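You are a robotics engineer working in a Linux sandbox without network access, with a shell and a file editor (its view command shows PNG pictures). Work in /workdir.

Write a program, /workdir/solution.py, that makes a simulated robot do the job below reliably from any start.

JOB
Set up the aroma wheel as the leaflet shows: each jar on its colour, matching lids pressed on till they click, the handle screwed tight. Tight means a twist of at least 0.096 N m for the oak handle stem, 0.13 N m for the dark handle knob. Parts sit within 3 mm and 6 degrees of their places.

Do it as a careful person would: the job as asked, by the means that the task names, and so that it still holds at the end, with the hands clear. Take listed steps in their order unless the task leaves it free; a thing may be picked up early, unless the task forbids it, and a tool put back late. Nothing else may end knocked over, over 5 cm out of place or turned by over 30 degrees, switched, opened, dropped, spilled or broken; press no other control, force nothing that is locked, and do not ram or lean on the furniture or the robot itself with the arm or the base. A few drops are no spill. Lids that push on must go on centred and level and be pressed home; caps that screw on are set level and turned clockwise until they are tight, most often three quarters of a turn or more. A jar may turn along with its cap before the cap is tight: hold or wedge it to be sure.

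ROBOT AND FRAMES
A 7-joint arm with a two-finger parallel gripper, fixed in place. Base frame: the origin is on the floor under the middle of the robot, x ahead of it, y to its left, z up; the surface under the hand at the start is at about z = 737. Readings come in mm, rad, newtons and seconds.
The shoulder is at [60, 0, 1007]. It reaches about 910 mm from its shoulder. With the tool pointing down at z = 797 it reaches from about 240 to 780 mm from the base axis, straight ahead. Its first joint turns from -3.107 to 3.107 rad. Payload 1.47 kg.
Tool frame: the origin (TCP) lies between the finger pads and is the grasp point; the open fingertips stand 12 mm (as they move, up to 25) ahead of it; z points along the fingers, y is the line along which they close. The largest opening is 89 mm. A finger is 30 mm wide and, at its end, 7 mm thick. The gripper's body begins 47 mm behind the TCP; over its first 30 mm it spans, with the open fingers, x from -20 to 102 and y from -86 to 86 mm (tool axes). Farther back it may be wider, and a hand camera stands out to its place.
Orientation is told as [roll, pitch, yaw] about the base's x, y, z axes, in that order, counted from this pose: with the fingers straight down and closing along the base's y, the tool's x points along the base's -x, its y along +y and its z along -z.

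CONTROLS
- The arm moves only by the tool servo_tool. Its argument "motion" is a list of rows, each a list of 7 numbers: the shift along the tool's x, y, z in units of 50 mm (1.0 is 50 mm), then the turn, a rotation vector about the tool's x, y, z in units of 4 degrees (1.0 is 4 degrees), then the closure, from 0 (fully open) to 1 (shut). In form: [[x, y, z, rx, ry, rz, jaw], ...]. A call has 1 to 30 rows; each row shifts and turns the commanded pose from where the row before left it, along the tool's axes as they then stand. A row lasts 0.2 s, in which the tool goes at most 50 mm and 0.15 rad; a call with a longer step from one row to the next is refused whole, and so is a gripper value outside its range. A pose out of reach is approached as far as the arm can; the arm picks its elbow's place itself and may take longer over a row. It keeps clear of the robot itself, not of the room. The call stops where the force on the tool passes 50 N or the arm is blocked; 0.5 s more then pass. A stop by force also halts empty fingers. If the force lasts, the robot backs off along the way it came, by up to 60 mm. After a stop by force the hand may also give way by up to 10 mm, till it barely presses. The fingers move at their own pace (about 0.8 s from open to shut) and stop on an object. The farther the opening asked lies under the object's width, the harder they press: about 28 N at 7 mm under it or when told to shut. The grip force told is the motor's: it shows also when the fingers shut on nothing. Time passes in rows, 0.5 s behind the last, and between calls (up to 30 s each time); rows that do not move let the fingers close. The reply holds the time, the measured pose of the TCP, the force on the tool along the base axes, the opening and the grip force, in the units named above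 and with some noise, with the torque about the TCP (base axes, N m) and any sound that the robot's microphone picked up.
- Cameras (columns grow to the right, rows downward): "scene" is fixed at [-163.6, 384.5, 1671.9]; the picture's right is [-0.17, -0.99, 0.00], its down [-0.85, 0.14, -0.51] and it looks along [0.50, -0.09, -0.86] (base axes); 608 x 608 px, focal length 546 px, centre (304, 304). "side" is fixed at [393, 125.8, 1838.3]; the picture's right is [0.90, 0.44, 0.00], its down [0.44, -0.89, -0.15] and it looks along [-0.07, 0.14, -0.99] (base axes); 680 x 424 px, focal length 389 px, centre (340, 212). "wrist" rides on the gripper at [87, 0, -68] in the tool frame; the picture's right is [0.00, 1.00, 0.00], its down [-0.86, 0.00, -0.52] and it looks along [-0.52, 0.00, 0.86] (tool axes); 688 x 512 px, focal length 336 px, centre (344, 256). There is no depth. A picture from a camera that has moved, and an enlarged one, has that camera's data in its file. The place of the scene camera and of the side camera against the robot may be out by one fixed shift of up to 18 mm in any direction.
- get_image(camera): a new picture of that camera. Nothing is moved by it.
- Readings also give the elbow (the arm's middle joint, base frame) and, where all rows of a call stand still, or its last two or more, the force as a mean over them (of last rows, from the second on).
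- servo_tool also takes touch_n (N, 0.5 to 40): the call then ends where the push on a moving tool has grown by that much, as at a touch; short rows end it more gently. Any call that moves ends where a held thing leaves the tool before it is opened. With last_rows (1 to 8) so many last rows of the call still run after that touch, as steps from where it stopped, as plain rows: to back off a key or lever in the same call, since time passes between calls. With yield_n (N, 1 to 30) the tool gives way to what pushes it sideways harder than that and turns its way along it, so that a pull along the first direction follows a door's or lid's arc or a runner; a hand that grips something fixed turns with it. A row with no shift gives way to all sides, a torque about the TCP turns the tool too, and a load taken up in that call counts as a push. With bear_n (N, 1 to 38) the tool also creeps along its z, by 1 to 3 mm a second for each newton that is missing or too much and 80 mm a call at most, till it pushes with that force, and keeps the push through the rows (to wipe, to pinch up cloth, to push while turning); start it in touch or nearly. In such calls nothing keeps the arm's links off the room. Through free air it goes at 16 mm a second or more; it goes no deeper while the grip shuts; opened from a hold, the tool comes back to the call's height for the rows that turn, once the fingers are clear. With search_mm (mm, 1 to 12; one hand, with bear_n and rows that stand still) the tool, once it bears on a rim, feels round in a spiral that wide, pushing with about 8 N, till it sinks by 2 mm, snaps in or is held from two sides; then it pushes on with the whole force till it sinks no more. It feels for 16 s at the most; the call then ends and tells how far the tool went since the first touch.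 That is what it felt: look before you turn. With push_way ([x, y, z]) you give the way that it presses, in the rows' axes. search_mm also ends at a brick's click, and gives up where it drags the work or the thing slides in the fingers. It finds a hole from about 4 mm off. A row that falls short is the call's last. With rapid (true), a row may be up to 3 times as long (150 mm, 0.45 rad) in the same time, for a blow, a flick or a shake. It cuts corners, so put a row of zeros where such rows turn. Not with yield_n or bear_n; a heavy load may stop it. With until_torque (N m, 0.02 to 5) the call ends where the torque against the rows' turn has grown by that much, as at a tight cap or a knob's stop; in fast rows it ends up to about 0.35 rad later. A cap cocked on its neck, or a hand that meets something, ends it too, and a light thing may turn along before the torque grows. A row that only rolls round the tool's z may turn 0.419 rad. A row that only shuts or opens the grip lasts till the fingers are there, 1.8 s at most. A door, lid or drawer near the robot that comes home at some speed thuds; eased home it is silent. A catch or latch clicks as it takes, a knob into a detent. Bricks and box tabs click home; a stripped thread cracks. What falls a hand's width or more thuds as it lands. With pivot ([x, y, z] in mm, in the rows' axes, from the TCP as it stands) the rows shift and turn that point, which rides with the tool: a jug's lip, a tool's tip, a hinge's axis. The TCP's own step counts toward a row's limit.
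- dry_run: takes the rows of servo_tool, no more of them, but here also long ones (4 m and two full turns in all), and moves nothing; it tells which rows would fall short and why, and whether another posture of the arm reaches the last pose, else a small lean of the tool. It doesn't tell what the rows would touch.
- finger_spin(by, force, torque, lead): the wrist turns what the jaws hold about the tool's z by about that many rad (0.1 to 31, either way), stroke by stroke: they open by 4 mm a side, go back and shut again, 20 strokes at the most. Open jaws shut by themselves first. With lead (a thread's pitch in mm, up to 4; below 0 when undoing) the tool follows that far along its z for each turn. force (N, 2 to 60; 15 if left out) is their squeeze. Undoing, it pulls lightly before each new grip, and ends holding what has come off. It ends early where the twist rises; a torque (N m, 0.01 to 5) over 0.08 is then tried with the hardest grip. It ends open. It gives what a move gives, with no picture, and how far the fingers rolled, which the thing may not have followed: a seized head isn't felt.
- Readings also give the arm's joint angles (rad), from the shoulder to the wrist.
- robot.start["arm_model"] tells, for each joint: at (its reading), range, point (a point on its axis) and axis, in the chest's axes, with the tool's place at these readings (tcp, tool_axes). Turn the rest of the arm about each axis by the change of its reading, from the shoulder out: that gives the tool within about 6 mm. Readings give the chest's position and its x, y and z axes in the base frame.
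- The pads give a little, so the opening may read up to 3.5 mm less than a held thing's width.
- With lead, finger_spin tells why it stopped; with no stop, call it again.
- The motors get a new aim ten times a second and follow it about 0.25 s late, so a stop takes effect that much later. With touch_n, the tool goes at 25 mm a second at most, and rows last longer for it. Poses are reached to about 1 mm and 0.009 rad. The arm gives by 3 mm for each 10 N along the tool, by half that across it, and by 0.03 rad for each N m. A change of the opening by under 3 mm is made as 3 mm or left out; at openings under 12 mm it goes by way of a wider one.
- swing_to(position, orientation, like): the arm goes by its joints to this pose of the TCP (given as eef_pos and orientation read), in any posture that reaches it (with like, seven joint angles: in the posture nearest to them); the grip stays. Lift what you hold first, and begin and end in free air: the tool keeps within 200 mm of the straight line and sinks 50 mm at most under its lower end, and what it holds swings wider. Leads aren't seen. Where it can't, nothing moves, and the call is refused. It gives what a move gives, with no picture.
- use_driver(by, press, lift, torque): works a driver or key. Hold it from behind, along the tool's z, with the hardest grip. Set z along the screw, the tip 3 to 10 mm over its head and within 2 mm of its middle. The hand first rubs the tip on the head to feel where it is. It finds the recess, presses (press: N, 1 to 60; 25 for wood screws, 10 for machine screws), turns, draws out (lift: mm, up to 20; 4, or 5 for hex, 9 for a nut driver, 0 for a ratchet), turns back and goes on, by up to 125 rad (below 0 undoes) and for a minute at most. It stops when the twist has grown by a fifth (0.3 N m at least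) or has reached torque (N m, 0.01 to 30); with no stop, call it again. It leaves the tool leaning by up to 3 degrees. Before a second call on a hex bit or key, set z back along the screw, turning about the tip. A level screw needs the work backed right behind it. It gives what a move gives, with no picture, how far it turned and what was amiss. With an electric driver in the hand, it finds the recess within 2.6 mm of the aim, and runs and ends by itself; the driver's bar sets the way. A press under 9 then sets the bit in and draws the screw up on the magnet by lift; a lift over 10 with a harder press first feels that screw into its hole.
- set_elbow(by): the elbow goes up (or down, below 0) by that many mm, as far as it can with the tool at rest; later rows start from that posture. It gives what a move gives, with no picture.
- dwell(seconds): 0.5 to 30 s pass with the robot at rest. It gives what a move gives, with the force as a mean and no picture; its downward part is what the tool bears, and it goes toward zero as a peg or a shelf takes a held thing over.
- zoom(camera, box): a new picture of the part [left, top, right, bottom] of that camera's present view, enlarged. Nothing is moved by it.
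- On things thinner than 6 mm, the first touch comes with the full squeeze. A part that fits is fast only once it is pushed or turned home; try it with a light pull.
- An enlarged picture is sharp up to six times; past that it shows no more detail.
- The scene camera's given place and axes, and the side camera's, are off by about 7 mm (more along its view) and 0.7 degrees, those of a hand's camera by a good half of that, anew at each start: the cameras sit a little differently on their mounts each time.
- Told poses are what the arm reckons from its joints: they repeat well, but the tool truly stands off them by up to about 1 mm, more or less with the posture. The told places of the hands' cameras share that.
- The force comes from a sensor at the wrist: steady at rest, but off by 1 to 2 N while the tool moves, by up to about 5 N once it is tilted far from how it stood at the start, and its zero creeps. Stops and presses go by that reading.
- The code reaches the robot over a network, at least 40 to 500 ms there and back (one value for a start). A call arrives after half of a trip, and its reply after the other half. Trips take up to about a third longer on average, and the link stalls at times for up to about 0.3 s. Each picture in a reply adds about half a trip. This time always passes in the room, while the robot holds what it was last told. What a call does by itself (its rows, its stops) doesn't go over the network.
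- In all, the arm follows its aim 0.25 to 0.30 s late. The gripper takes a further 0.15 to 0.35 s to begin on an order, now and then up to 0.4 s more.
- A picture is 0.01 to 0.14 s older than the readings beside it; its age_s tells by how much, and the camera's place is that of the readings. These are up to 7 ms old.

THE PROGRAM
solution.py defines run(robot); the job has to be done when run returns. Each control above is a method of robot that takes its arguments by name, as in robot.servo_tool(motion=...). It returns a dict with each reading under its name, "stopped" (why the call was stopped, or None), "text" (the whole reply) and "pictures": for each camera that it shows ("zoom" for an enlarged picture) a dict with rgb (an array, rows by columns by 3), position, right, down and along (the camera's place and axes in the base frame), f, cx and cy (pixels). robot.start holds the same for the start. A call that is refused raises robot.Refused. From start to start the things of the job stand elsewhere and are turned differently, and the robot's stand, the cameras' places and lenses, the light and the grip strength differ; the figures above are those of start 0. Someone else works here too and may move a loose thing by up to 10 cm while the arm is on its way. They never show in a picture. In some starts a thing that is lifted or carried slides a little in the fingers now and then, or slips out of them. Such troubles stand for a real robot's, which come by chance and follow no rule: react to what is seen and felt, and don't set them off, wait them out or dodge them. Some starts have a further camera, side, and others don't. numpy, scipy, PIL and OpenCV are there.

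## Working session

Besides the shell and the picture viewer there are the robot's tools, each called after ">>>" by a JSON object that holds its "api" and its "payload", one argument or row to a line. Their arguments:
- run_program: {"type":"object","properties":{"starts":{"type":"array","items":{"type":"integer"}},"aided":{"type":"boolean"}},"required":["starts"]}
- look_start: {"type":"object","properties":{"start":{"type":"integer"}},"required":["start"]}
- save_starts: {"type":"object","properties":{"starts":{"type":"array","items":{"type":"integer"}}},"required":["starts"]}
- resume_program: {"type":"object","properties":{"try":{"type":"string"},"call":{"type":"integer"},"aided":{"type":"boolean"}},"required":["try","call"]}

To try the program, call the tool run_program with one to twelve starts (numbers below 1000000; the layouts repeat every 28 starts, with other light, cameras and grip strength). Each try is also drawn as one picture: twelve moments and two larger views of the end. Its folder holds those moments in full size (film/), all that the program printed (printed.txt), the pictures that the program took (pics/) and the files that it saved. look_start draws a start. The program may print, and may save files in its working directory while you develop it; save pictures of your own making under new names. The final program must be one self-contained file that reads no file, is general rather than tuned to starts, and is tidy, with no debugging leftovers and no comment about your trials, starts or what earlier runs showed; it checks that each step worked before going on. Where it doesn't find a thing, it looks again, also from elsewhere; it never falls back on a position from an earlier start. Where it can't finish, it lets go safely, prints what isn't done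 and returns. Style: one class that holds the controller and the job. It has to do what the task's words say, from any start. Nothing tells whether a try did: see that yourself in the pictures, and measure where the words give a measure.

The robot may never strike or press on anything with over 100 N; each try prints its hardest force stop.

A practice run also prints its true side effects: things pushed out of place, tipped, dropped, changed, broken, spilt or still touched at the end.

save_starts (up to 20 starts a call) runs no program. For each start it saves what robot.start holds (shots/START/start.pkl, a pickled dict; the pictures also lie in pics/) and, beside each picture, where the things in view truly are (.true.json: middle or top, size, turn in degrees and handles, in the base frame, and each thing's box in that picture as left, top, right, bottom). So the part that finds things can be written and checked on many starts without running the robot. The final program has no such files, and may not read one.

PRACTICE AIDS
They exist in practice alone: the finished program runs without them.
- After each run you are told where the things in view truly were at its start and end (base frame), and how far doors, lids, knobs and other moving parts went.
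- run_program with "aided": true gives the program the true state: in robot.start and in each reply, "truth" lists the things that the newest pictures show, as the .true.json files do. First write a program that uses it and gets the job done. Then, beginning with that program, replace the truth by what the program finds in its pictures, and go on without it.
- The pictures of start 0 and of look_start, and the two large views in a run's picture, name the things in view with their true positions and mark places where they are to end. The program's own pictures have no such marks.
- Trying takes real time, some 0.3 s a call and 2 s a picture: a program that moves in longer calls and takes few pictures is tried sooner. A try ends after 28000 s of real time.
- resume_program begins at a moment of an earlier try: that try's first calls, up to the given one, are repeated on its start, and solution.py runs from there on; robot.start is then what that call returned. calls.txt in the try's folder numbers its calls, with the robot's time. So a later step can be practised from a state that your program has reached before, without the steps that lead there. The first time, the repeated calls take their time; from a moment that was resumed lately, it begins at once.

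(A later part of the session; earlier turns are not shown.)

>>> {"api": "run_program", "payload": {
  "starts": [0,1,3,4,6,7,8,9,12,17],
  "aided": true
}}

```text
start 0: the program ran to its end; ended at 1430 s after 546 calls; force stops 0; side effects: none; picture: runs/012_start0/film.png
truly, at the start (base frame, mm): aroma wheel middle [431.0, 365.0, 756.0], turned 135.0 degrees; lemon aroma jar middle [181.0, 499.0, 762.0], turned -86.0 degrees; apple aroma jar middle [224.0, 301.0, 762.0], turned 18.0 degrees; peach aroma jar middle [297.0, 646.0, 762.0], turned -41.0 degrees; rose aroma jar middle [247.0, 403.0, 762.0], turned -154.0 degrees; cherry aroma jar middle [373.0, 639.0, 762.0], turned -143.0 degrees; plum aroma jar middle [110.0, 470.0, 762.0], turned -163.0 degrees; violet aroma jar middle [229.0, 594.0, 762.0], turned -106.0 degrees; vanilla aroma jar middle [131.0, 403.0, 762.0], turned -17.0 degrees; brass collar middle [607.0, 64.0, 742.0], turned 146.0 degrees; yellow jar lid middle [555.0, 224.0, 745.0], turned 142.0 degrees; green jar lid middle [366.0, 181.0, 745.0], turned 69.0 degrees; orange jar lid middle [509.0, 85.0, 745.0], turned -52.0 degrees; pink jar lid middle [552.0, 128.0, 745.0], turned 112.0 degrees; red jar lid middle [693.0, 305.0, 745.0], turned 51.0 degrees; purple jar lid middle [764.0, 284.0, 745.0], turned 114.0 degrees
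truly, at the end (base frame, mm): aroma wheel middle [430.0, 365.0, 756.0], turned 135.0 degrees; lemon aroma jar middle [459.0, 433.0, 781.0], turned -95.0 degrees; apple aroma jar middle [404.0, 432.0, 781.0], turned 71.0 degrees; peach aroma jar middle [365.0, 394.0, 781.0], turned 48.0 degrees; rose aroma jar middle [364.0, 338.0, 781.0], turned -17.0 degrees; cherry aroma jar middle [403.0, 299.0, 781.0], turned 44.0 degrees; plum aroma jar middle [458.0, 299.0, 781.0], turned 43.0 degrees; violet aroma jar middle [497.0, 337.0, 781.0], turned 157.0 degrees; vanilla aroma jar middle [497.0, 392.0, 781.0], turned -76.0 degrees; brass collar middle [431.0, 364.0, 840.0], turned 175.0 degrees; yellow jar lid middle [459.0, 433.0, 806.0], turned -172.0 degrees; green jar lid middle [404.0, 432.0, 806.0], turned 153.0 degrees; orange jar lid middle [365.0, 394.0, 806.0], turned 82.0 degrees; pink jar lid middle [364.0, 338.0, 806.0], turned -60.0 degrees; red jar lid middle [403.0, 299.0, 806.0], turned -87.0 degrees; purple jar lid middle [602.0, 290.0, 745.0], turned 29.0 degrees
76  DOUBT brass collar True None
423 purple lid stopped in row 9: the held thing left the tool
434  the fingers missed the purple lid
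454 purple lid the purple lid did not go into its place
476 purple lid the purple lid did not go into its place
498 purple lid the purple lid did not go into its place
520 purple lid the purple lid did not go into its place
546  Not done: ['purple lid']
546  real s 1898

start 1: the program ran to its end; ended at 1265 s after 626 calls; force stops 0; side effects: none; picture: runs/012_start1/film.png
truly, at the start (base frame, mm): aroma wheel middle [335.0, 366.0, 761.0], turned -55.0 degrees; lemon aroma jar middle [381.0, 647.0, 768.0], turned -141.0 degrees; apple aroma jar middle [405.0, 708.0, 768.0], turned -106.0 degrees; peach aroma jar middle [160.0, 309.0, 768.0], turned -43.0 degrees; rose aroma jar middle [285.0, 772.0, 768.0], turned 91.0 degrees; cherry aroma jar middle [236.0, 549.0, 768.0], turned -29.0 degrees; plum aroma jar middle [165.0, 488.0, 768.0], turned 130.0 degrees; violet aroma jar middle [295.0, 614.0, 768.0], turned 120.0 degrees; vanilla aroma jar middle [114.0, 576.0, 768.0], turned 119.0 degrees; brass collar middle [602.0, 206.0, 747.0], turned -177.0 degrees; yellow jar lid middle [431.0, 63.0, 751.0], turned -97.0 degrees; green jar lid middle [583.0, 99.0, 751.0], turned -138.0 degrees; orange jar lid middle [719.0, 276.0, 751.0], turned 140.0 degrees; pink jar lid middle [539.0, 276.0, 751.0], turned 149.0 degrees; red jar lid middle [613.0, 21.0, 751.0], turned 148.0 degrees; purple jar lid middle [488.0, 126.0, 751.0], turned 75.0 degrees
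truly, at the end (base frame, mm): aroma wheel middle [335.0, 366.0, 761.0], turned -55.0 degrees; lemon aroma jar middle [297.0, 305.0, 787.0], turned 54.0 degrees; apple aroma jar middle [350.0, 296.0, 787.0], turned 121.0 degrees; peach aroma jar middle [396.0, 327.0, 787.0], turned -149.0 degrees; rose aroma jar middle [406.0, 381.0, 787.0], turned 99.0 degrees; cherry aroma jar middle [374.0, 427.0, 787.0], turned -39.0 degrees; plum aroma jar middle [320.0, 436.0, 787.0], turned 156.0 degrees; violet aroma jar middle [275.0, 405.0, 787.0], turned -161.0 degrees; vanilla aroma jar middle [265.0, 350.0, 787.0], turned -132.0 degrees; brass collar middle [335.0, 366.0, 845.0], turned -152.0 degrees; yellow jar lid middle [297.0, 305.0, 812.0], turned 151.0 degrees; green jar lid middle [350.0, 296.0, 812.0], turned 133.0 degrees; orange jar lid middle [396.0, 327.0, 812.0], turned 79.0 degrees; pink jar lid middle [406.0, 381.0, 812.0], turned 131.0 degrees; red jar lid middle [374.0, 427.0, 812.0], turned -157.0 degrees; purple jar lid middle [320.0, 436.0, 812.0], turned 160.0 degrees
76  DOUBT brass collar True None
86 dark knob the dark knob has shifted in the fingers
103 dark knob the dark knob has shifted in the fingers
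120 dark knob the dark knob has shifted in the fingers
137 dark knob the dark knob has shifted in the fingers
314  DOUBT blue jar True None
342 red jar the red jar has shifted in the fingers
398  the fingers missed the orange lid
483 white lid the white lid has shifted in the fingers
512  stopped in row 3: the held thing left the tool
553  the white lid is nowhere to be seen
626  Not done: ['white lid']
626  real s 1493

start 3: the program ran to its end; ended at 1246 s after 617 calls; force stops 0; side effects: none; picture: runs/012_start3/film.png
truly, at the start (base frame, mm): aroma wheel middle [377.0, 416.0, 753.0], turned -36.0 degrees; lemon aroma jar middle [206.0, 478.0, 759.0], turned 59.0 degrees; apple aroma jar middle [171.0, 570.0, 759.0], turned -91.0 degrees; peach aroma jar middle [43.0, 425.0, 759.0], turned 176.0 degrees; rose aroma jar middle [269.0, 281.0, 759.0], turned -66.0 degrees; cherry aroma jar middle [168.0, 355.0, 759.0], turned -22.0 degrees; plum aroma jar middle [264.0, 559.0, 759.0], turned -119.0 degrees; violet aroma jar middle [198.0, 671.0, 759.0], turned 80.0 degrees; vanilla aroma jar middle [59.0, 635.0, 759.0], turned 28.0 degrees; brass collar middle [527.0, 308.0, 739.0], turned -81.0 degrees; yellow jar lid middle [641.0, 152.0, 742.0], turned -60.0 degrees; green jar lid middle [770.0, 245.0, 742.0], turned 32.0 degrees; orange jar lid middle [467.0, 238.0, 742.0], turned 14.0 degrees; pink jar lid middle [631.0, 358.0, 742.0], turned -108.0 degrees; red jar lid middle [488.0, 124.0, 742.0], turned 115.0 degrees; purple jar lid middle [413.0, 193.0, 742.0], turned 18.0 degrees
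truly, at the end (base frame, mm): aroma wheel middle [377.0, 416.0, 753.0], turned -36.0 degrees; lemon aroma jar middle [360.0, 346.0, 778.0], turned -118.0 degrees; apple aroma jar middle [414.0, 354.0, 778.0], turned 130.0 degrees; peach aroma jar middle [447.0, 399.0, 778.0], turned 70.0 degrees; rose aroma jar middle [439.0, 454.0, 778.0], turned -87.0 degrees; cherry aroma jar middle [394.0, 486.0, 778.0], turned -19.0 degrees; plum aroma jar middle [340.0, 478.0, 778.0], turned -67.0 degrees; violet aroma jar middle [307.0, 433.0, 778.0], turned 168.0 degrees; vanilla aroma jar middle [316.0, 379.0, 778.0], turned -140.0 degrees; brass collar middle [376.0, 416.0, 837.0], turned -64.0 degrees; yellow jar lid middle [360.0, 346.0, 804.0], turned -179.0 degrees; green jar lid middle [414.0, 354.0, 804.0], turned -46.0 degrees; orange jar lid middle [447.0, 399.0, 804.0], turned -29.0 degrees; pink jar lid middle [439.0, 454.0, 804.0], turned -109.0 degrees; red jar lid middle [394.0, 486.0, 804.0], turned 175.0 degrees; purple jar lid middle [340.0, 478.0, 804.0], turned 110.0 degrees
50 oak stem the oak stem has shifted in the fingers
67 oak stem the oak stem has shifted in the fingers
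84 oak stem the oak stem has shifted in the fingers
99 oak stem stopped in row 5: the held thing left the tool
230  DOUBT yellow jar True 3.5
239 white jar stopped in row 5: the held thing left the tool
270 white jar the white jar has shifted in the fingers
314  DOUBT blue jar True None
342 red jar the red jar has shifted in the fingers
481 white lid stopped in row 4: the held thing left the tool
535 blue lid the blue lid has shifted in the fingers
617  Not done: []
617  real s 1513

start 4: the program ran to its end; ended at 503 s after 225 calls; force stops 0; side effects: aroma knob is still touched; picture: runs/012_start4/film.png
truly, at the start (base frame, mm): aroma wheel middle [478.0, 287.0, 767.0], turned -49.0 degrees; lemon aroma jar middle [202.0, 449.0, 774.0], turned -1.0 degrees; apple aroma jar middle [309.0, 356.0, 774.0], turned -156.0 degrees; peach aroma jar middle [363.0, 624.0, 774.0], turned -135.0 degrees; rose aroma jar middle [296.0, 572.0, 774.0], turned 98.0 degrees; cherry aroma jar middle [418.0, 101.0, 774.0], turned -18.0 degrees; plum aroma jar middle [471.0, 495.0, 774.0], turned -120.0 degrees; violet aroma jar middle [345.0, 446.0, 774.0], turned 161.0 degrees; vanilla aroma jar middle [191.0, 526.0, 774.0], turned 62.0 degrees; brass collar middle [640.0, 25.0, 753.0], turned 48.0 degrees; yellow jar lid middle [537.0, -10.0, 757.0], turned 45.0 degrees; green jar lid middle [837.0, 231.0, 757.0], turned 167.0 degrees; orange jar lid middle [790.0, 176.0, 757.0], turned -166.0 degrees; pink jar lid middle [709.0, 218.0, 757.0], turned 53.0 degrees; red jar lid middle [634.0, 218.0, 757.0], turned 51.0 degrees; purple jar lid middle [596.0, -86.0, 757.0], turned -91.0 degrees
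truly, at the end (base frame, mm): aroma wheel middle [477.0, 287.0, 767.0], turned -49.0 degrees; lemon aroma jar middle [202.0, 449.0, 774.0], turned -1.0 degrees; apple aroma jar middle [309.0, 356.0, 774.0], turned -156.0 degrees; peach aroma jar middle [363.0, 624.0, 774.0], turned -135.0 degrees; rose aroma jar middle [296.0, 572.0, 774.0], turned 98.0 degrees; cherry aroma jar middle [418.0, 101.0, 774.0], turned -18.0 degrees; plum aroma jar middle [471.0, 495.0, 774.0], turned -120.0 degrees; violet aroma jar middle [345.0, 446.0, 774.0], turned 161.0 degrees; vanilla aroma jar middle [191.0, 526.0, 774.0], turned 62.0 degrees; brass collar middle [477.0, 288.0, 851.0], turned 80.0 degrees; yellow jar lid middle [537.0, -10.0, 757.0], turned 45.0 degrees; green jar lid middle [837.0, 231.0, 757.0], turned 167.0 degrees; orange jar lid middle [790.0, 176.0, 757.0], turned -166.0 degrees; pink jar lid middle [709.0, 218.0, 757.0], turned 53.0 degrees; red jar lid middle [634.0, 218.0, 757.0], turned 51.0 degrees; purple jar lid middle [596.0, -86.0, 757.0], turned -91.0 degrees
22  the arm did not get to where it was sent
49  the pictures of the wheel do not agree
138 dark knob the dark knob has shifted in the fingers
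155 dark knob the dark knob has shifted in the fingers
172 dark knob the dark knob has shifted in the fingers
189 dark knob the dark knob has shifted in the fingers
206 dark knob the dark knob has shifted in the fingers
223 dark knob the dark knob has shifted in the fingers
225 dark knob Not done: ['dark knob', 'pink jar', 'orange jar', 'green jar', 'yellow jar', 'white jar', 'blue jar', 'purple jar', 'red jar', 'pink lid', 'orange lid', 'green lid', 'yel
225 dark knob real s 517

start 6: the program ran to its end; ended at 1127 s after 558 calls; force stops 0; side effects: none; picture: runs/012_start6/film.png
truly, at the start (base frame, mm): aroma wheel middle [423.0, 442.0, 760.0], turned -45.0 degrees; lemon aroma jar middle [75.0, 646.0, 767.0], turned 50.0 degrees; apple aroma jar middle [213.0, 572.0, 767.0], turned -65.0 degrees; peach aroma jar middle [241.0, 356.0, 767.0], turned -44.0 degrees; rose aroma jar middle [263.0, 665.0, 767.0], turned -67.0 degrees; cherry aroma jar middle [231.0, 746.0, 767.0], turned 166.0 degrees; plum aroma jar middle [275.0, 791.0, 767.0], turned -97.0 degrees; violet aroma jar middle [104.0, 581.0, 767.0], turned -25.0 degrees; vanilla aroma jar middle [168.0, 703.0, 767.0], turned -144.0 degrees; brass collar middle [476.0, 238.0, 746.0], turned -28.0 degrees; yellow jar lid middle [582.0, 203.0, 750.0], turned 87.0 degrees; green jar lid middle [613.0, 404.0, 750.0], turned 85.0 degrees; orange jar lid middle [546.0, 129.0, 750.0], turned -173.0 degrees; pink jar lid middle [554.0, 311.0, 750.0], turned 135.0 degrees; red jar lid middle [534.0, 593.0, 750.0], turned -127.0 degrees; purple jar lid middle [644.0, 100.0, 750.0], turned -70.0 degrees
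truly, at the end (base frame, mm): aroma wheel middle [423.0, 442.0, 760.0], turned -45.0 degrees; lemon aroma jar middle [396.0, 376.0, 786.0], turned -144.0 degrees; apple aroma jar middle [451.0, 376.0, 786.0], turned 154.0 degrees; peach aroma jar middle [489.0, 415.0, 786.0], turned -131.0 degrees; rose aroma jar middle [489.0, 470.0, 786.0], turned -117.0 degrees; cherry aroma jar middle [451.0, 510.0, 786.0], turned 157.0 degrees; plum aroma jar middle [395.0, 508.0, 786.0], turned -17.0 degrees; violet aroma jar middle [357.0, 470.0, 786.0], turned 48.0 degrees; vanilla aroma jar middle [357.0, 415.0, 786.0], turned -22.0 degrees; brass collar middle [423.0, 443.0, 845.0], turned -11.0 degrees; yellow jar lid middle [396.0, 376.0, 811.0], turned -40.0 degrees; green jar lid middle [451.0, 376.0, 811.0], turned -19.0 degrees; orange jar lid middle [489.0, 415.0, 811.0], turned 149.0 degrees; pink jar lid middle [489.0, 470.0, 811.0], turned 125.0 degrees; red jar lid middle [451.0, 510.0, 811.0], turned -111.0 degrees; purple jar lid middle [395.0, 508.0, 811.0], turned 34.0 degrees
137 orange jar the orange jar has shifted in the fingers
178  DOUBT green jar True -3.375
196  DOUBT yellow jar True None
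233  DOUBT white jar True None
303 red jar the red jar has shifted in the fingers
382  DOUBT orange lid True None
558  Not done: []
558  real s 1375

start 7: the program ran to its end; ended at 131 s after 57 calls; force stops 0; side effects: aroma stem is still touched; picture: runs/012_start7/film.png
truly, at the start (base frame, mm): aroma wheel middle [524.0, 86.0, 756.0], turned -84.0 degrees; lemon aroma jar middle [569.0, 247.0, 763.0], turned 24.0 degrees; apple aroma jar middle [605.0, 389.0, 763.0], turned -51.0 degrees; peach aroma jar middle [343.0, 68.0, 763.0], turned 170.0 degrees; rose aroma jar middle [386.0, 362.0, 763.0], turned -31.0 degrees; cherry aroma jar middle [391.0, 254.0, 763.0], turned -54.0 degrees; plum aroma jar middle [628.0, 307.0, 763.0], turned 46.0 degrees; violet aroma jar middle [538.0, 433.0, 763.0], turned 174.0 degrees; vanilla aroma jar middle [334.0, 422.0, 763.0], turned 151.0 degrees; brass collar middle [527.0, -186.0, 742.0], turned 31.0 degrees; yellow jar lid middle [453.0, -267.0, 746.0], turned 15.0 degrees; green jar lid middle [607.0, -145.0, 746.0], turned -116.0 degrees; orange jar lid middle [636.0, -325.0, 746.0], turned -34.0 degrees; pink jar lid middle [623.0, -241.0, 746.0], turned 126.0 degrees; red jar lid middle [369.0, -93.0, 746.0], turned -87.0 degrees; purple jar lid middle [412.0, -198.0, 746.0], turned 172.0 degrees
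truly, at the end (base frame, mm): aroma wheel middle [524.0, 86.0, 756.0], turned -84.0 degrees; lemon aroma jar middle [569.0, 247.0, 763.0], turned 24.0 degrees; apple aroma jar middle [605.0, 389.0, 763.0], turned -51.0 degrees; peach aroma jar middle [343.0, 68.0, 763.0], turned 170.0 degrees; rose aroma jar middle [386.0, 362.0, 763.0], turned -31.0 degrees; cherry aroma jar middle [391.0, 254.0, 763.0], turned -54.0 degrees; plum aroma jar middle [628.0, 307.0, 763.0], turned 46.0 degrees; violet aroma jar middle [538.0, 433.0, 763.0], turned 174.0 degrees; vanilla aroma jar middle [334.0, 422.0, 763.0], turned 151.0 degrees; brass collar middle [527.0, -186.0, 742.0], turned 31.0 degrees; yellow jar lid middle [453.0, -267.0, 746.0], turned 15.0 degrees; green jar lid middle [607.0, -145.0, 746.0], turned -116.0 degrees; orange jar lid middle [636.0, -325.0, 746.0], turned -34.0 degrees; pink jar lid middle [623.0, -241.0, 746.0], turned 126.0 degrees; red jar lid middle [369.0, -93.0, 746.0], turned -87.0 degrees; purple jar lid middle [412.0, -198.0, 746.0], turned 172.0 degrees
39 oak stem stopped in row 7: the arm was blocked (forearm on something outside)
43 oak stem the arm did not get to where it was sent
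46 oak stem the arm did not get to where it was sent
49 oak stem the arm did not get to where it was sent
52 oak stem the arm did not get to where it was sent
55 oak stem the arm did not get to where it was sent
57 oak stem Not done: ['oak stem', 'brass collar', 'dark knob', 'pink jar', 'orange jar', 'green jar', 'yellow jar', 'white jar', 'blue jar', 'purple jar', 'red jar', 'pink lid', 'or
57 oak stem real s 205

start 8: the program ran to its end; ended at 1188 s after 493 calls; force stops 0; side effects: none; picture: runs/012_start8/film.png
truly, at the start (base frame, mm): aroma wheel middle [438.0, 284.0, 763.0], turned -50.0 degrees; lemon aroma jar middle [207.0, 358.0, 770.0], turned -139.0 degrees; apple aroma jar middle [478.0, 684.0, 770.0], turned -101.0 degrees; peach aroma jar middle [299.0, 528.0, 770.0], turned 67.0 degrees; rose aroma jar middle [234.0, 490.0, 770.0], turned 99.0 degrees; cherry aroma jar middle [248.0, 569.0, 770.0], turned 12.0 degrees; plum aroma jar middle [409.0, 571.0, 770.0], turned 75.0 degrees; violet aroma jar middle [375.0, 96.0, 770.0], turned -15.0 degrees; vanilla aroma jar middle [174.0, 464.0, 770.0], turned 78.0 degrees; brass collar middle [659.0, 177.0, 749.0], turned 163.0 degrees; yellow jar lid middle [662.0, 22.0, 753.0], turned 109.0 degrees; green jar lid middle [463.0, 503.0, 753.0], turned 112.0 degrees; orange jar lid middle [506.0, 117.0, 753.0], turned 57.0 degrees; pink jar lid middle [491.0, -13.0, 753.0], turned -108.0 degrees; red jar lid middle [553.0, 158.0, 753.0], turned 70.0 degrees; purple jar lid middle [423.0, 34.0, 753.0], turned -175.0 degrees
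truly, at the end (base frame, mm): aroma wheel middle [438.0, 284.0, 763.0], turned -50.0 degrees; lemon aroma jar middle [405.0, 220.0, 789.0], turned 37.0 degrees; apple aroma jar middle [460.0, 216.0, 789.0], turned 128.0 degrees; peach aroma jar middle [501.0, 250.0, 789.0], turned -26.0 degrees; rose aroma jar middle [507.0, 306.0, 789.0], turned 45.0 degrees; cherry aroma jar middle [471.0, 348.0, 789.0], turned 4.0 degrees; plum aroma jar middle [416.0, 353.0, 789.0], turned 124.0 degrees; violet aroma jar middle [374.0, 318.0, 789.0], turned 122.0 degrees; vanilla aroma jar middle [370.0, 263.0, 789.0], turned -163.0 degrees; brass collar middle [438.0, 284.0, 848.0], turned 168.0 degrees; yellow jar lid middle [405.0, 220.0, 814.0], turned -10.0 degrees; green jar lid middle [460.0, 216.0, 814.0], turned -12.0 degrees; orange jar lid middle [501.0, 250.0, 814.0], turned 14.0 degrees; pink jar lid middle [507.0, 306.0, 814.0], turned -89.0 degrees; red jar lid middle [471.0, 348.0, 814.0], turned 114.0 degrees; purple jar lid middle [416.0, 353.0, 814.0], turned -73.0 degrees
202 white jar the white jar has shifted in the fingers
493  Not done: []
493  real s 1462

start 9: the program ran to its end; ended at 1300 s after 527 calls; force stops 0; side effects: none; picture: runs/012_start9/film.png
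truly, at the start (base frame, mm): aroma wheel middle [497.0, 326.0, 756.0], turned -44.0 degrees; lemon aroma jar middle [246.0, 500.0, 763.0], turned -33.0 degrees; apple aroma jar middle [248.0, 327.0, 763.0], turned 125.0 degrees; peach aroma jar middle [291.0, 367.0, 763.0], turned 50.0 degrees; rose aroma jar middle [347.0, 403.0, 763.0], turned 26.0 degrees; cherry aroma jar middle [544.0, 513.0, 763.0], turned 17.0 degrees; plum aroma jar middle [98.0, 562.0, 763.0], turned 153.0 degrees; violet aroma jar middle [432.0, 534.0, 763.0], turned 168.0 degrees; vanilla aroma jar middle [495.0, 567.0, 763.0], turned -29.0 degrees; brass collar middle [729.0, 219.0, 742.0], turned 160.0 degrees; yellow jar lid middle [631.0, 45.0, 746.0], turned -93.0 degrees; green jar lid middle [301.0, 291.0, 746.0], turned -89.0 degrees; orange jar lid middle [640.0, -35.0, 746.0], turned 36.0 degrees; pink jar lid middle [760.0, 79.0, 746.0], turned 171.0 degrees; red jar lid middle [851.0, 238.0, 746.0], turned 42.0 degrees; purple jar lid middle [566.0, 73.0, 746.0], turned -104.0 degrees
truly, at the end (base frame, mm): aroma wheel middle [497.0, 326.0, 756.0], turned -44.0 degrees; lemon aroma jar middle [471.0, 259.0, 782.0], turned 146.0 degrees; apple aroma jar middle [526.0, 260.0, 782.0], turned -2.0 degrees; peach aroma jar middle [563.0, 300.0, 782.0], turned -31.0 degrees; rose aroma jar middle [563.0, 355.0, 782.0], turned -4.0 degrees; cherry aroma jar middle [522.0, 393.0, 782.0], turned 39.0 degrees; plum aroma jar middle [468.0, 393.0, 782.0], turned 179.0 degrees; violet aroma jar middle [429.0, 353.0, 782.0], turned -87.0 degrees; vanilla aroma jar middle [431.0, 297.0, 782.0], turned 112.0 degrees; brass collar middle [497.0, 327.0, 840.0], turned 172.0 degrees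; yellow jar lid middle [471.0, 259.0, 807.0], turned 148.0 degrees; green jar lid middle [526.0, 260.0, 807.0], turned 154.0 degrees; orange jar lid middle [563.0, 300.0, 807.0], turned 19.0 degrees; pink jar lid middle [563.0, 355.0, 807.0], turned -172.0 degrees; red jar lid middle [522.0, 393.0, 807.0], turned 93.0 degrees; purple jar lid middle [468.0, 393.0, 807.0], turned 1.0 degrees
38 oak stem the oak stem did not meet the table
53 oak stem stopped in row 4: the held thing left the tool
261  DOUBT blue jar True None
289 red jar the red jar has shifted in the fingers
527  Not done: []
527  real s 1546

start 12: the program ran to its end; ended at 1160 s after 580 calls; force stops 0; side effects: none; picture: runs/012_start12/film.png
truly, at the start (base frame, mm): aroma wheel middle [403.0, 346.0, 749.0], turned 126.0 degrees; lemon aroma jar middle [236.0, 489.0, 756.0], turned -106.0 degrees; apple aroma jar middle [204.0, 677.0, 756.0], turned 11.0 degrees; peach aroma jar middle [356.0, 615.0, 756.0], turned 35.0 degrees; rose aroma jar middle [322.0, 743.0, 756.0], turned -73.0 degrees; cherry aroma jar middle [147.0, 553.0, 756.0], turned -51.0 degrees; plum aroma jar middle [441.0, 715.0, 756.0], turned 120.0 degrees; violet aroma jar middle [266.0, 618.0, 756.0], turned 95.0 degrees; vanilla aroma jar middle [46.0, 620.0, 756.0], turned -161.0 degrees; brass collar middle [559.0, 56.0, 735.0], turned -180.0 degrees; yellow jar lid middle [671.0, 179.0, 739.0], turned 91.0 degrees; green jar lid middle [768.0, 95.0, 739.0], turned -85.0 degrees; orange jar lid middle [491.0, 187.0, 739.0], turned -45.0 degrees; pink jar lid middle [799.0, 271.0, 739.0], turned 64.0 degrees; red jar lid middle [608.0, 9.0, 739.0], turned -130.0 degrees; purple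 jar lid middle [548.0, 223.0, 739.0], turned 150.0 degrees
truly, at the end (base frame, mm): aroma wheel middle [403.0, 346.0, 749.0], turned 126.0 degrees; lemon aroma jar middle [441.0, 408.0, 775.0], turned -118.0 degrees; apple aroma jar middle [387.0, 417.0, 775.0], turned 37.0 degrees; peach aroma jar middle [342.0, 385.0, 775.0], turned 120.0 degrees; rose aroma jar middle [333.0, 330.0, 775.0], turned 50.0 degrees; cherry aroma jar middle [365.0, 286.0, 775.0], turned 117.0 degrees; plum aroma jar middle [398.0, 733.0, 747.0], turned 69.0 degrees; violet aroma jar middle [464.0, 308.0, 775.0], turned -7.0 degrees; vanilla aroma jar middle [472.0, 363.0, 775.0], turned 121.0 degrees; brass collar middle [404.0, 347.0, 833.0], turned -143.0 degrees; yellow jar lid middle [441.0, 408.0, 800.0], turned 134.0 degrees; green jar lid middle [387.0, 417.0, 800.0], turned 1.0 degrees; orange jar lid middle [342.0, 385.0, 800.0], turned 80.0 degrees; pink jar lid middle [333.0, 330.0, 800.0], turned -105.0 degrees; red jar lid middle [365.0, 286.0, 800.0], turned 119.0 degrees; purple jar lid middle [419.0, 277.0, 767.0], turned 44.0 degrees
245 purple jar stopped in row 5: the held thing left the tool
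250  there is no room to take the purple jar
251  there is no room to take the purple jar
252  there is no room to take the purple jar
253  there is no room to take the purple jar
254  there is no room to take the purple jar
455 purple lid the purple lid met nothing at its place
475 purple lid the purple lid met nothing at its place
495 purple lid the purple lid met nothing at its place
515 purple lid the purple lid met nothing at its place
535 purple lid the purple lid met nothing at its place
555 purple lid the purple lid met nothing at its place
580  Not done: ['purple jar', 'purple lid']
580  real s 1437

start 17: the program ran to its end; ended at 1177 s after 582 calls; force stops 0; side effects: none; picture: runs/012_start17/film.png
truly, at the start (base frame, mm): aroma wheel middle [466.0, 411.0, 754.0], turned -51.0 degrees; lemon aroma jar middle [311.0, 791.0, 760.0], turned 146.0 degrees; apple aroma jar middle [140.0, 699.0, 760.0], turned 170.0 degrees; peach aroma jar middle [335.0, 605.0, 760.0], turned 169.0 degrees; rose aroma jar middle [303.0, 499.0, 760.0], turned -94.0 degrees; cherry aroma jar middle [413.0, 667.0, 760.0], turned 169.0 degrees; plum aroma jar middle [243.0, 571.0, 760.0], turned 162.0 degrees; violet aroma jar middle [372.0, 540.0, 760.0], turned -4.0 degrees; vanilla aroma jar middle [221.0, 470.0, 760.0], turned 161.0 degrees; brass collar middle [758.0, 316.0, 740.0], turned 31.0 degrees; yellow jar lid middle [705.0, 415.0, 743.0], turned -169.0 degrees; green jar lid middle [461.0, 198.0, 743.0], turned 78.0 degrees; orange jar lid middle [698.0, -1.0, 743.0], turned 118.0 degrees; pink jar lid middle [663.0, 115.0, 743.0], turned 66.0 degrees; red jar lid middle [698.0, 293.0, 743.0], turned 150.0 degrees; purple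 jar lid middle [587.0, 278.0, 743.0], turned 12.0 degrees
truly, at the end (base frame, mm): aroma wheel middle [466.0, 411.0, 754.0], turned -51.0 degrees; lemon aroma jar middle [432.0, 349.0, 779.0], turned -67.0 degrees; apple aroma jar middle [486.0, 343.0, 779.0], turned 12.0 degrees; peach aroma jar middle [530.0, 378.0, 779.0], turned 74.0 degrees; rose aroma jar middle [535.0, 432.0, 779.0], turned -135.0 degrees; cherry aroma jar middle [500.0, 475.0, 779.0], turned 168.0 degrees; plum aroma jar middle [445.0, 481.0, 779.0], turned -162.0 degrees; violet aroma jar middle [402.0, 446.0, 779.0], turned 106.0 degrees; vanilla aroma jar middle [396.0, 391.0, 779.0], turned -73.0 degrees; brass collar middle [466.0, 412.0, 838.0], turned 44.0 degrees; yellow jar lid middle [432.0, 349.0, 805.0], turned 47.0 degrees; green jar lid middle [486.0, 343.0, 805.0], turned -25.0 degrees; orange jar lid middle [530.0, 378.0, 805.0], turned 85.0 degrees; pink jar lid middle [535.0, 432.0, 805.0], turned 72.0 degrees; red jar lid middle [500.0, 475.0, 805.0], turned -173.0 degrees; purple jar lid middle [445.0, 481.0, 805.0], turned 92.0 degrees
100 dark knob the dark knob has shifted in the fingers
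117 dark knob the dark knob has shifted in the fingers
134 dark knob the dark knob has shifted in the fingers
151 dark knob the dark knob has shifted in the fingers
224 green jar the green jar has shifted in the fingers
255  the fingers missed the yellow jar
309  DOUBT white jar True None
582  Not done: []
582  real s 1410
```

```bash
cd /workdir; wc -l dev/*.py; cat dev/p0_head.py dev/p1_motion.py
```

```text
   48 dev/base.py
   50 dev/cal.py
   10 dev/data.py
   50 dev/dbg.py
   13 dev/ed.py
   12 dev/held.py
   10 dev/mont.py
  201 dev/p0_head.py
  135 dev/p1_motion.py
  195 dev/p2_vision.py
  236 dev/p3_parts.py
  267 dev/p4_plan.py
  241 dev/p5_job.py
   22 dev/prof.py
   25 dev/prof2.py
   31 dev/rl.py
   12 dev/sheet.py
   15 dev/slides.py
   19 dev/stats.py
   24 dev/t1.py
   18 dev/t2.py
   22 dev/test_survey.py
   18 dev/x1.py
 1674 total
"""Sets up the aroma wheel in the leaflet's order: stem, collar, knob, the jars, the lids.

Lengths are in mm, angles in rad, forces in N and torques in N m, in the robot's base frame.
"""
from functools import lru_cache
from types import SimpleNamespace

import cv2
import numpy as np
from scipy.ndimage import maximum_filter1d
from scipy.optimize import least_squares
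from scipy.spatial.transform import Rotation

UP = np.array([0.0, 0.0, 1.0])

# The robot.
SHOULDER = np.array([60.0, 0.0, 1007.0])
NOMINAL_TABLE = 737.0
FULL_OPENING = 88.7
UPPER_ARM, FOREARM, FOREARM_CRANK, WRIST_OFFSET, HAND_LENGTH = 297.7, 351.2, 0.2225, 76.0, 247.0
MAX_STRETCH, ROLL_LIMIT = 638.0, 2.8
CRUISE_HEIGHT, CRUISE_ROOM = 68.0, 17.0
ARM_STIFFNESS = 1.7
CAMERA_PLACE = np.array([87.0, 0.0, -68.5])
CAMERA_AXIS = np.array([-0.517, 0.0, 0.856])

# The wheel. SECTORS runs anticlockwise from the wheel's zero direction.
SECTORS = ("orange", "pink", "red", "purple", "blue", "white", "yellow", "green")
LEAFLET_ORDER = ("pink", "orange", "green", "yellow", "white", "blue", "purple", "red")
WHEEL_RADIUS, WHEEL_HEIGHT = 118.0, 19.0
PRINT_INNER, PRINT_OUTER = 35.8, 114.3
SEAT_CIRCLE, SEAT_HEIGHT = 72.0, 12.0
PAINT = {"orange": (190, 105, 40), "pink": (200, 125, 155), "red": (160, 35, 35), "purple": (85, 45, 125),
         "blue": (45, 85, 175), "white": (190, 190, 185), "yellow": (195, 165, 40), "green": (60, 135, 55)}

# The parts: convex pieces given as (radius, height) profiles round an axis that starts at the foot.
SHAPES = {
    "jar": (((15, 0), (16, 1), (16, 39), (15, 40)), ((12, 40), (12, 47.5), (10.3, 50))),
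    "lid": (((16.6, 0), (17, 0.5), (17, 15), (16, 16)),),
    "collar": (((21.5, 0), (22, 0.5), (22, 8), (21, 9)),),
    "knob": (((14, 0), (16, 2), (16, 21), (14.5, 26), (11.7, 29), (6, 31.5)),),
    "stem": (((10.8, 0), (12.3, 1.5), (12.3, 74.5), (10.8, 76)), ((3.8, 76), (3.8, 95.5), (2.8, 97))),
}
TOP_RINGS = {"jar": (10.3, 8.6), "lid": (16.0,), "collar": (21.0, 5.7), "knob": (), "stem": ()}

# Heights over a part's foot: of the fingertips when it stands, and of the grip when it lies.
GRIP_LEVELS = {"stem": 42.0, "collar": 1.0, "knob": 4.0, "jar": 20.0, "lid": 2.5}
LYING_GRIP_LEVELS = {"stem": 52.0, "knob": 13.0, "jar": 26.0}

# Where a part's foot ends (over the table; a lid's over its jar's foot), and from how far above that
# it starts to enter its place and has to be screwed or pressed.
HANDLE_LEVELS = {"stem": 22.3, "collar": 98.4, "knob": 107.4}
LID_LEVEL = 42.0
ENTRY_DEPTHS = {"stem": 15.0, "collar": 21.0, "knob": 12.0, "jar": 12.0, "lid": 8.0}
FASTENING_DEPTHS = {"stem": 6.2, "collar": 0.0, "knob": 7.5, "jar": 0.0, "lid": 1.5}
TIGHT = {"stem": 0.096, "knob": 0.13}
TIGHT_MARGIN, THREAD_PITCH, HARDEST_PRESS = 1.5, 1.25, 40.0

# The leaflet, an A3 sheet that leans back on its stand.
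LEAFLET_WIDTH, LEAFLET_LENGTH, LEAFLET_SLOPE = 420.0, 300.0, np.radians(60)

# Colours, once a picture is balanced so that the table's wood has the colour WOOD:
# name -> (least and greatest hue in degrees, least and greatest saturation), counted from NEUTRAL.
WOOD = np.array([140, 128, 92], dtype=np.float32)
NEUTRAL = np.array([-0.005, 0.035], dtype=np.float32)
HUES = {"pink": (-27, 42, 0.07, 0.225), "red": (14, 43, 0.21, 1), "orange": (43, 63, 0.22, 1),
        "yellow": (70, 100, 0.18, 1), "green": (108, 175, 0.09, 1), "blue": (-135, -86, 0.07, 1),
        "purple": (-86, -24, 0.07, 1), "brass": (60, 90, 0.18, 1), "oak": (45, 72, 0.07, 0.27)}


def wrap(angle):
    return (angle + np.pi) % (2 * np.pi) - np.pi


def unit(vector):
    return vector / np.maximum(np.linalg.norm(vector, axis=-1, keepdims=True), 1e-9)


def level(angle):
    """The horizontal unit vector(s) at that angle from the base's x."""
    return np.stack([np.cos(angle), np.sin(angle), np.zeros_like(angle, dtype=float)], axis=-1)


def bearing(vector):
    return np.arctan2(vector[1], vector[0])


def span(vector):
    """Horizontal length."""
    return np.linalg.norm(np.asarray(vector)[..., :2], axis=-1)


def turn(rotation_vector):
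    return Rotation.from_rotvec(rotation_vector).as_matrix()


def turn_between(first, second):
    """The rotation vector that takes one unit vector to another by the shortest way."""
    axis = np.cross(first, second)
    return unit(axis) * np.arctan2(np.linalg.norm(axis), first @ second)


def hand_axes(heading, lean=0.0):
    """Tool axes with the camera on the side `heading` and the fingers pointing toward that side by `lean`."""
    x = level(heading) * np.cos(lean) + UP * np.sin(lean)
    z = level(heading) * np.sin(lean) - UP * np.cos(lean)
    return np.column_stack([x, np.cross(z, x), z])


def radius_of(kind):
    return max(radius for radius, _ in SHAPES[kind][0])


def height_of(kind):
    return SHAPES[kind][-1][-1][1]


def across(axis, angles):
    """Unit vectors square to the axis, at these angles round it."""
    first = unit(np.cross(axis, [1.0, 0.0, 0.0] if abs(axis[2]) > 0.7 else UP))
    return np.cos(angles)[:, None] * first + np.sin(angles)[:, None] * np.cross(axis, first)


def tip_ahead(opening):
    """How far the fingertips, which swing on 55 mm links, stand ahead of the TCP."""
    return np.sqrt(55.0 ** 2 - (35.5 - (FULL_OPENING - opening) / 2) ** 2) - 30.0


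def hand_boxes(opening):
    """The hand as boxes (low corner, high corner) in the tool frame: finger parts first."""
    half, tip = opening / 2, tip_ahead(opening)
    finger = [((-16, half, tip - 40), (16, half + 7, tip)),
              ((-8, half + 7, tip - 40), (8, half + 14, tip - 8)),
              ((-15, half, -47), (15, half + 18, tip - 39)),
              ((-7, half + 18, -78), (7, 57 + opening / 3, tip - 53))]
    mirrored = [((low[0], -high[1], low[2]), (high[0], -low[1], high[2])) for low, high in finger]
    body = [((-27, -51, -85), (29, 51, -47)), ((-39, -51, -190), (39, 51, -85)),
            ((-57, -17, -120), (-30, 17, -81)), ((73, -16, -100), (108, 16, -64))]
    return np.array(finger + mirrored + body, dtype=float)


@lru_cache(maxsize=None)
def hand_points(opening):
    """Points all over the hand, in the tool frame."""
    clouds = []
    for index, (low, high) in enumerate(hand_boxes(opening)):
        pitch = 6 if index in (0, 1, 4, 5) else 13
        ticks = [np.linspace(a, b, int((b - a) / pitch) + 2) for a, b in zip(low, high)]
        cloud = np.stack(np.meshgrid(*ticks), axis=-1).reshape(-1, 3)
        clouds.append(cloud[((cloud == low) | (cloud == high)).any(axis=1)])
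    return np.vstack(clouds)


def posture(position, axes):
    """The arm's elbow-up posture for a tool pose: its wrist, forearm, last joint, and whether it is easy to take."""
    pointing = axes[:, 2]
    flange = position - pointing * HAND_LENGTH
    inward = offset = turn(turn_between(-UP, pointing)) @ -level(bearing(flange - SHOULDER))
    for _ in range(4):
        wrist = flange + offset * WRIST_OFFSET
        stretch = np.linalg.norm(wrist - SHOULDER)
        out = unit(wrist - SHOULDER)
        cosine = (FOREARM ** 2 + stretch ** 2 - UPPER_ARM ** 2) / (2 * FOREARM * stretch)
        dip = np.arccos(np.clip(cosine, -1, 1)) + FOREARM_CRANK
        forearm = out * np.cos(dip) - unit(UP - out * out[2]) * np.sin(dip)
        bend = pointing * (forearm @ pointing) - forearm
        offset = unit(bend)
    roll = np.arctan2(-offset @ axes[:, 1], -offset @ axes[:, 0])
    easy = 170 < stretch < MAX_STRETCH and abs(roll) < ROLL_LIMIT and bend @ inward > 0.15
    return SimpleNamespace(flange=flange, wrist=wrist, forearm=forearm, roll=roll, stretch=stretch, easy=easy)


def cylinder_distance(points, foot, axis, radius, height):
    along = (points - foot) @ axis
    radial = np.sqrt(np.maximum(((points - foot) ** 2).sum(axis=-1) - along ** 2, 0)) - radius
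    axial = np.abs(along - height / 2) - height / 2
    return np.hypot(np.maximum(radial, 0), np.maximum(axial, 0)) + np.minimum(np.maximum(radial, axial), 0)


class AromaWheelJob:
    """The controller and the job."""

    def __init__(self, robot):
        self.robot = robot
        self.clicked = False
        self.read(robot.start)
        self.aim = (self.position, self.axes)
        self.closure = 0.0
        self.held = None
        self.camera_error = np.zeros(6)
        self.table = NOMINAL_TABLE
        self.hub = None
        self.wheel_yaw = 0.0
        self.wood = self.chroma(WOOD)
        self.leaflet = None
        self.work_area = None
        kinds = [("stem", "oak"), ("collar", "brass"), ("knob", "dark")]
        kinds += [(kind, colour) for kind in ("jar", "lid") for colour in LEAFLET_ORDER]
        self.parts = [SimpleNamespace(name=f"{colour} {kind}", kind=kind, colour=colour, foot=None, axis=UP,
                                      fitted=False) for kind, colour in kinds]

    # ------------------------------------------------------------------ moving

    def read(self, reply):
        """Takes in a reply's readings. Tells why the call was stopped, if it was."""
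        self.reply = reply
        self.position = np.array(reply["eef_pos"], dtype=float)
        self.axes = Rotation.from_euler("xyz", reply["orientation"]).as_matrix() @ np.diag([-1.0, 1.0, -1.0])
        self.opening = reply["width"]
        self.force = np.array(reply["contact_force"], dtype=float)
        self.clicked |= any(sound in str(reply.get("heard")) for sound in ("snap", "click"))
        return reply.get("stopped")

    def follow(self, poses, **options):
        """Sends the tool through the poses, one row each. Tells why it was stopped, if it was."""
        for first in range(0, len(poses), 30):
            rows = []
            for position, axes in poses[first:first + 30]:
                shift = self.aim[1].T @ (position - self.aim[0]) / 50
                spin = Rotation.from_matrix(self.aim[1].T @ axes).as_rotvec(degrees=True) / 4
                rows.append(np.r_[shift, spin, self.closure].tolist())
                self.aim = (position, axes)
            stopped = self.read(self.robot.servo_tool(motion=rows, **options))
            if stopped:
                self.correct_aim(1.0)
                return stopped
        return None

    def correct_aim(self, share):
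        """Rows count from the commanded pose, which is not told: keeps its estimate near the measured pose."""
        shift, spin = self.position - self.aim[0], Rotation.from_matrix(self.axes @ self.aim[1].T).as_rotvec()
        if np.linalg.norm(shift) > 2 or np.linalg.norm(spin) > 0.02:
            share = 1.0
        self.aim = (self.aim[0] + shift * share, turn(spin * share) @ self.aim[1])

    @staticmethod
    def line(start, end, step):
        """Poses along the straight line between two poses."""
        spin = Rotation.from_matrix(end[1] @ start[1].T).as_rotvec()
        count = int(max(np.linalg.norm(end[0] - start[0]) / step, np.linalg.norm(spin) / 0.12)) + 1
        return [(start[0] + (end[0] - start[0]) * s, turn(spin * s) @ start[1])
                for s in np.arange(1, count + 1) / count]

    def go_through(self, poses, share=0.3):
        """Follows the poses through free air."""
        stopped = self.follow(poses)
        if stopped:
            raise RuntimeError(stopped)
        self.correct_aim(share)

    def move(self, position, axes, share=0.3):
        self.go_through(self.line(self.aim, (position, axes), 20) + [(position, axes)], share)

    def feel(self, position, axes, force, step=2.0):
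        """Goes toward the pose till it gets there or meets that force. Tells whether it met it."""
        start = self.aim[0]
        stopped = self.follow(self.line(self.aim, (position, axes), step), touch_n=force)
        if stopped and "as was asked" not in stopped:
            raise RuntimeError(stopped)
        if stopped:
            way = unit(position - start)
            self.aim = (start + way * (way @ (self.position - start)), axes)
        return bool(stopped)

    def rise(self, height):
        self.move(np.r_[self.aim[0][:2], self.position[2] + height], self.aim[1])

    @staticmethod
    def to_polar(position, axes):
        """A pose as bearing, radius and height about the first joint, the tool's lean (2) and the wrist's roll."""
        angle = bearing(position - SHOULDER)
        local = turn(-UP * angle) @ axes
        lean = turn_between(-UP, local[:, 2])
        roll = bearing(turn(-lean) @ local[:, 0])
        return np.array([angle, span(position - SHOULDER), position[2], lean[0], lean[1], roll])

    @staticmethod
    def from_polar(polar):
        angle, radius, height, lean_x, lean_y, roll = polar
        position = np.r_[SHOULDER[:2], height] + level(angle) * radius
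        return position, turn(UP * angle) @ turn([lean_x, lean_y, 0.0]) @ hand_axes(roll)

    def arc(self, start, end):
        """Poses round the robot's base between two poses; the wrist never rolls through its stop."""
        first, last = self.to_polar(*start), self.to_polar(*end)
        wrist = -self.reply["joint angles"][6]
        first[5] = wrist + wrap(first[5] - wrist)
        roll = posture(*end).roll
        if abs(last[5]) > 2:
            last[5] = roll + wrap(last[5] - roll)
        change = last - first
        length = np.linalg.norm([change[0] * max(first[1], last[1]), change[1], change[2]])
        leaning = max(np.linalg.norm(first[3:5]), np.linalg.norm(last[3:5]))
        spin = np.hypot(change[0] + change[5], np.linalg.norm(change[3:5])) + abs(change[0]) * leaning
        count = int(max(length / 40, spin / 0.115)) + 1
        return [self.from_polar(first + change * s) for s in np.arange(1, count + 1) / count]

    def travel(self, position, axes):
        """Goes up, across as low as the things on the table allow, and down to the pose."""
        goal = (position, axes)
        points = self.moving_points(max(self.opening, FULL_OPENING * (1 - self.closure)))
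        course = [self.aim] + self.arc(self.aim, goal)
        heights = []
        for place, turned in course:
            cloud = place + points @ turned.T
            lift = max(0.0, self.table + CRUISE_HEIGHT - cloud[:, 2].min())
            while self.leaflet and self.room(cloud + UP * lift).min() < CRUISE_ROOM:
                lift += 10
            heights.append(place[2] + lift)
        course = [(np.r_[place[:2], height], turned)
                  for (place, turned), height in zip(course, maximum_filter1d(heights, 3))]
        corners = [self.aim] + course[:1] + course + course[-1:] + [goal]
        self.go_through([pose for leg in zip(corners, corners[1:]) for pose in self.line(*leg, 45)])
        if not self.is_at(goal):
            self.move(*goal)
        if not self.is_at(goal):
            raise RuntimeError("the arm did not get to where it was sent")

    def raise_elbow(self):
        """Brings the elbow back up once it has wandered to one side."""
        if abs(self.reply["joint angles"][2]) > 0.5:
            self.read(self.robot.set_elbow(by=150))
            self.correct_aim(1.0)

    def is_at(self, pose):
        return (np.linalg.norm(self.position - pose[0]) < 4
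                and Rotation.from_matrix(self.axes.T @ pose[1]).magnitude() < 0.03)

    def ask_opening(self, opening):
        """Sets the opening that the fingers take during the next move."""
        self.closure = float(np.clip(1 - opening / FULL_OPENING, 0, 1))

    def grip(self, opening):
        self.ask_opening(opening)
        self.follow([self.aim])
```

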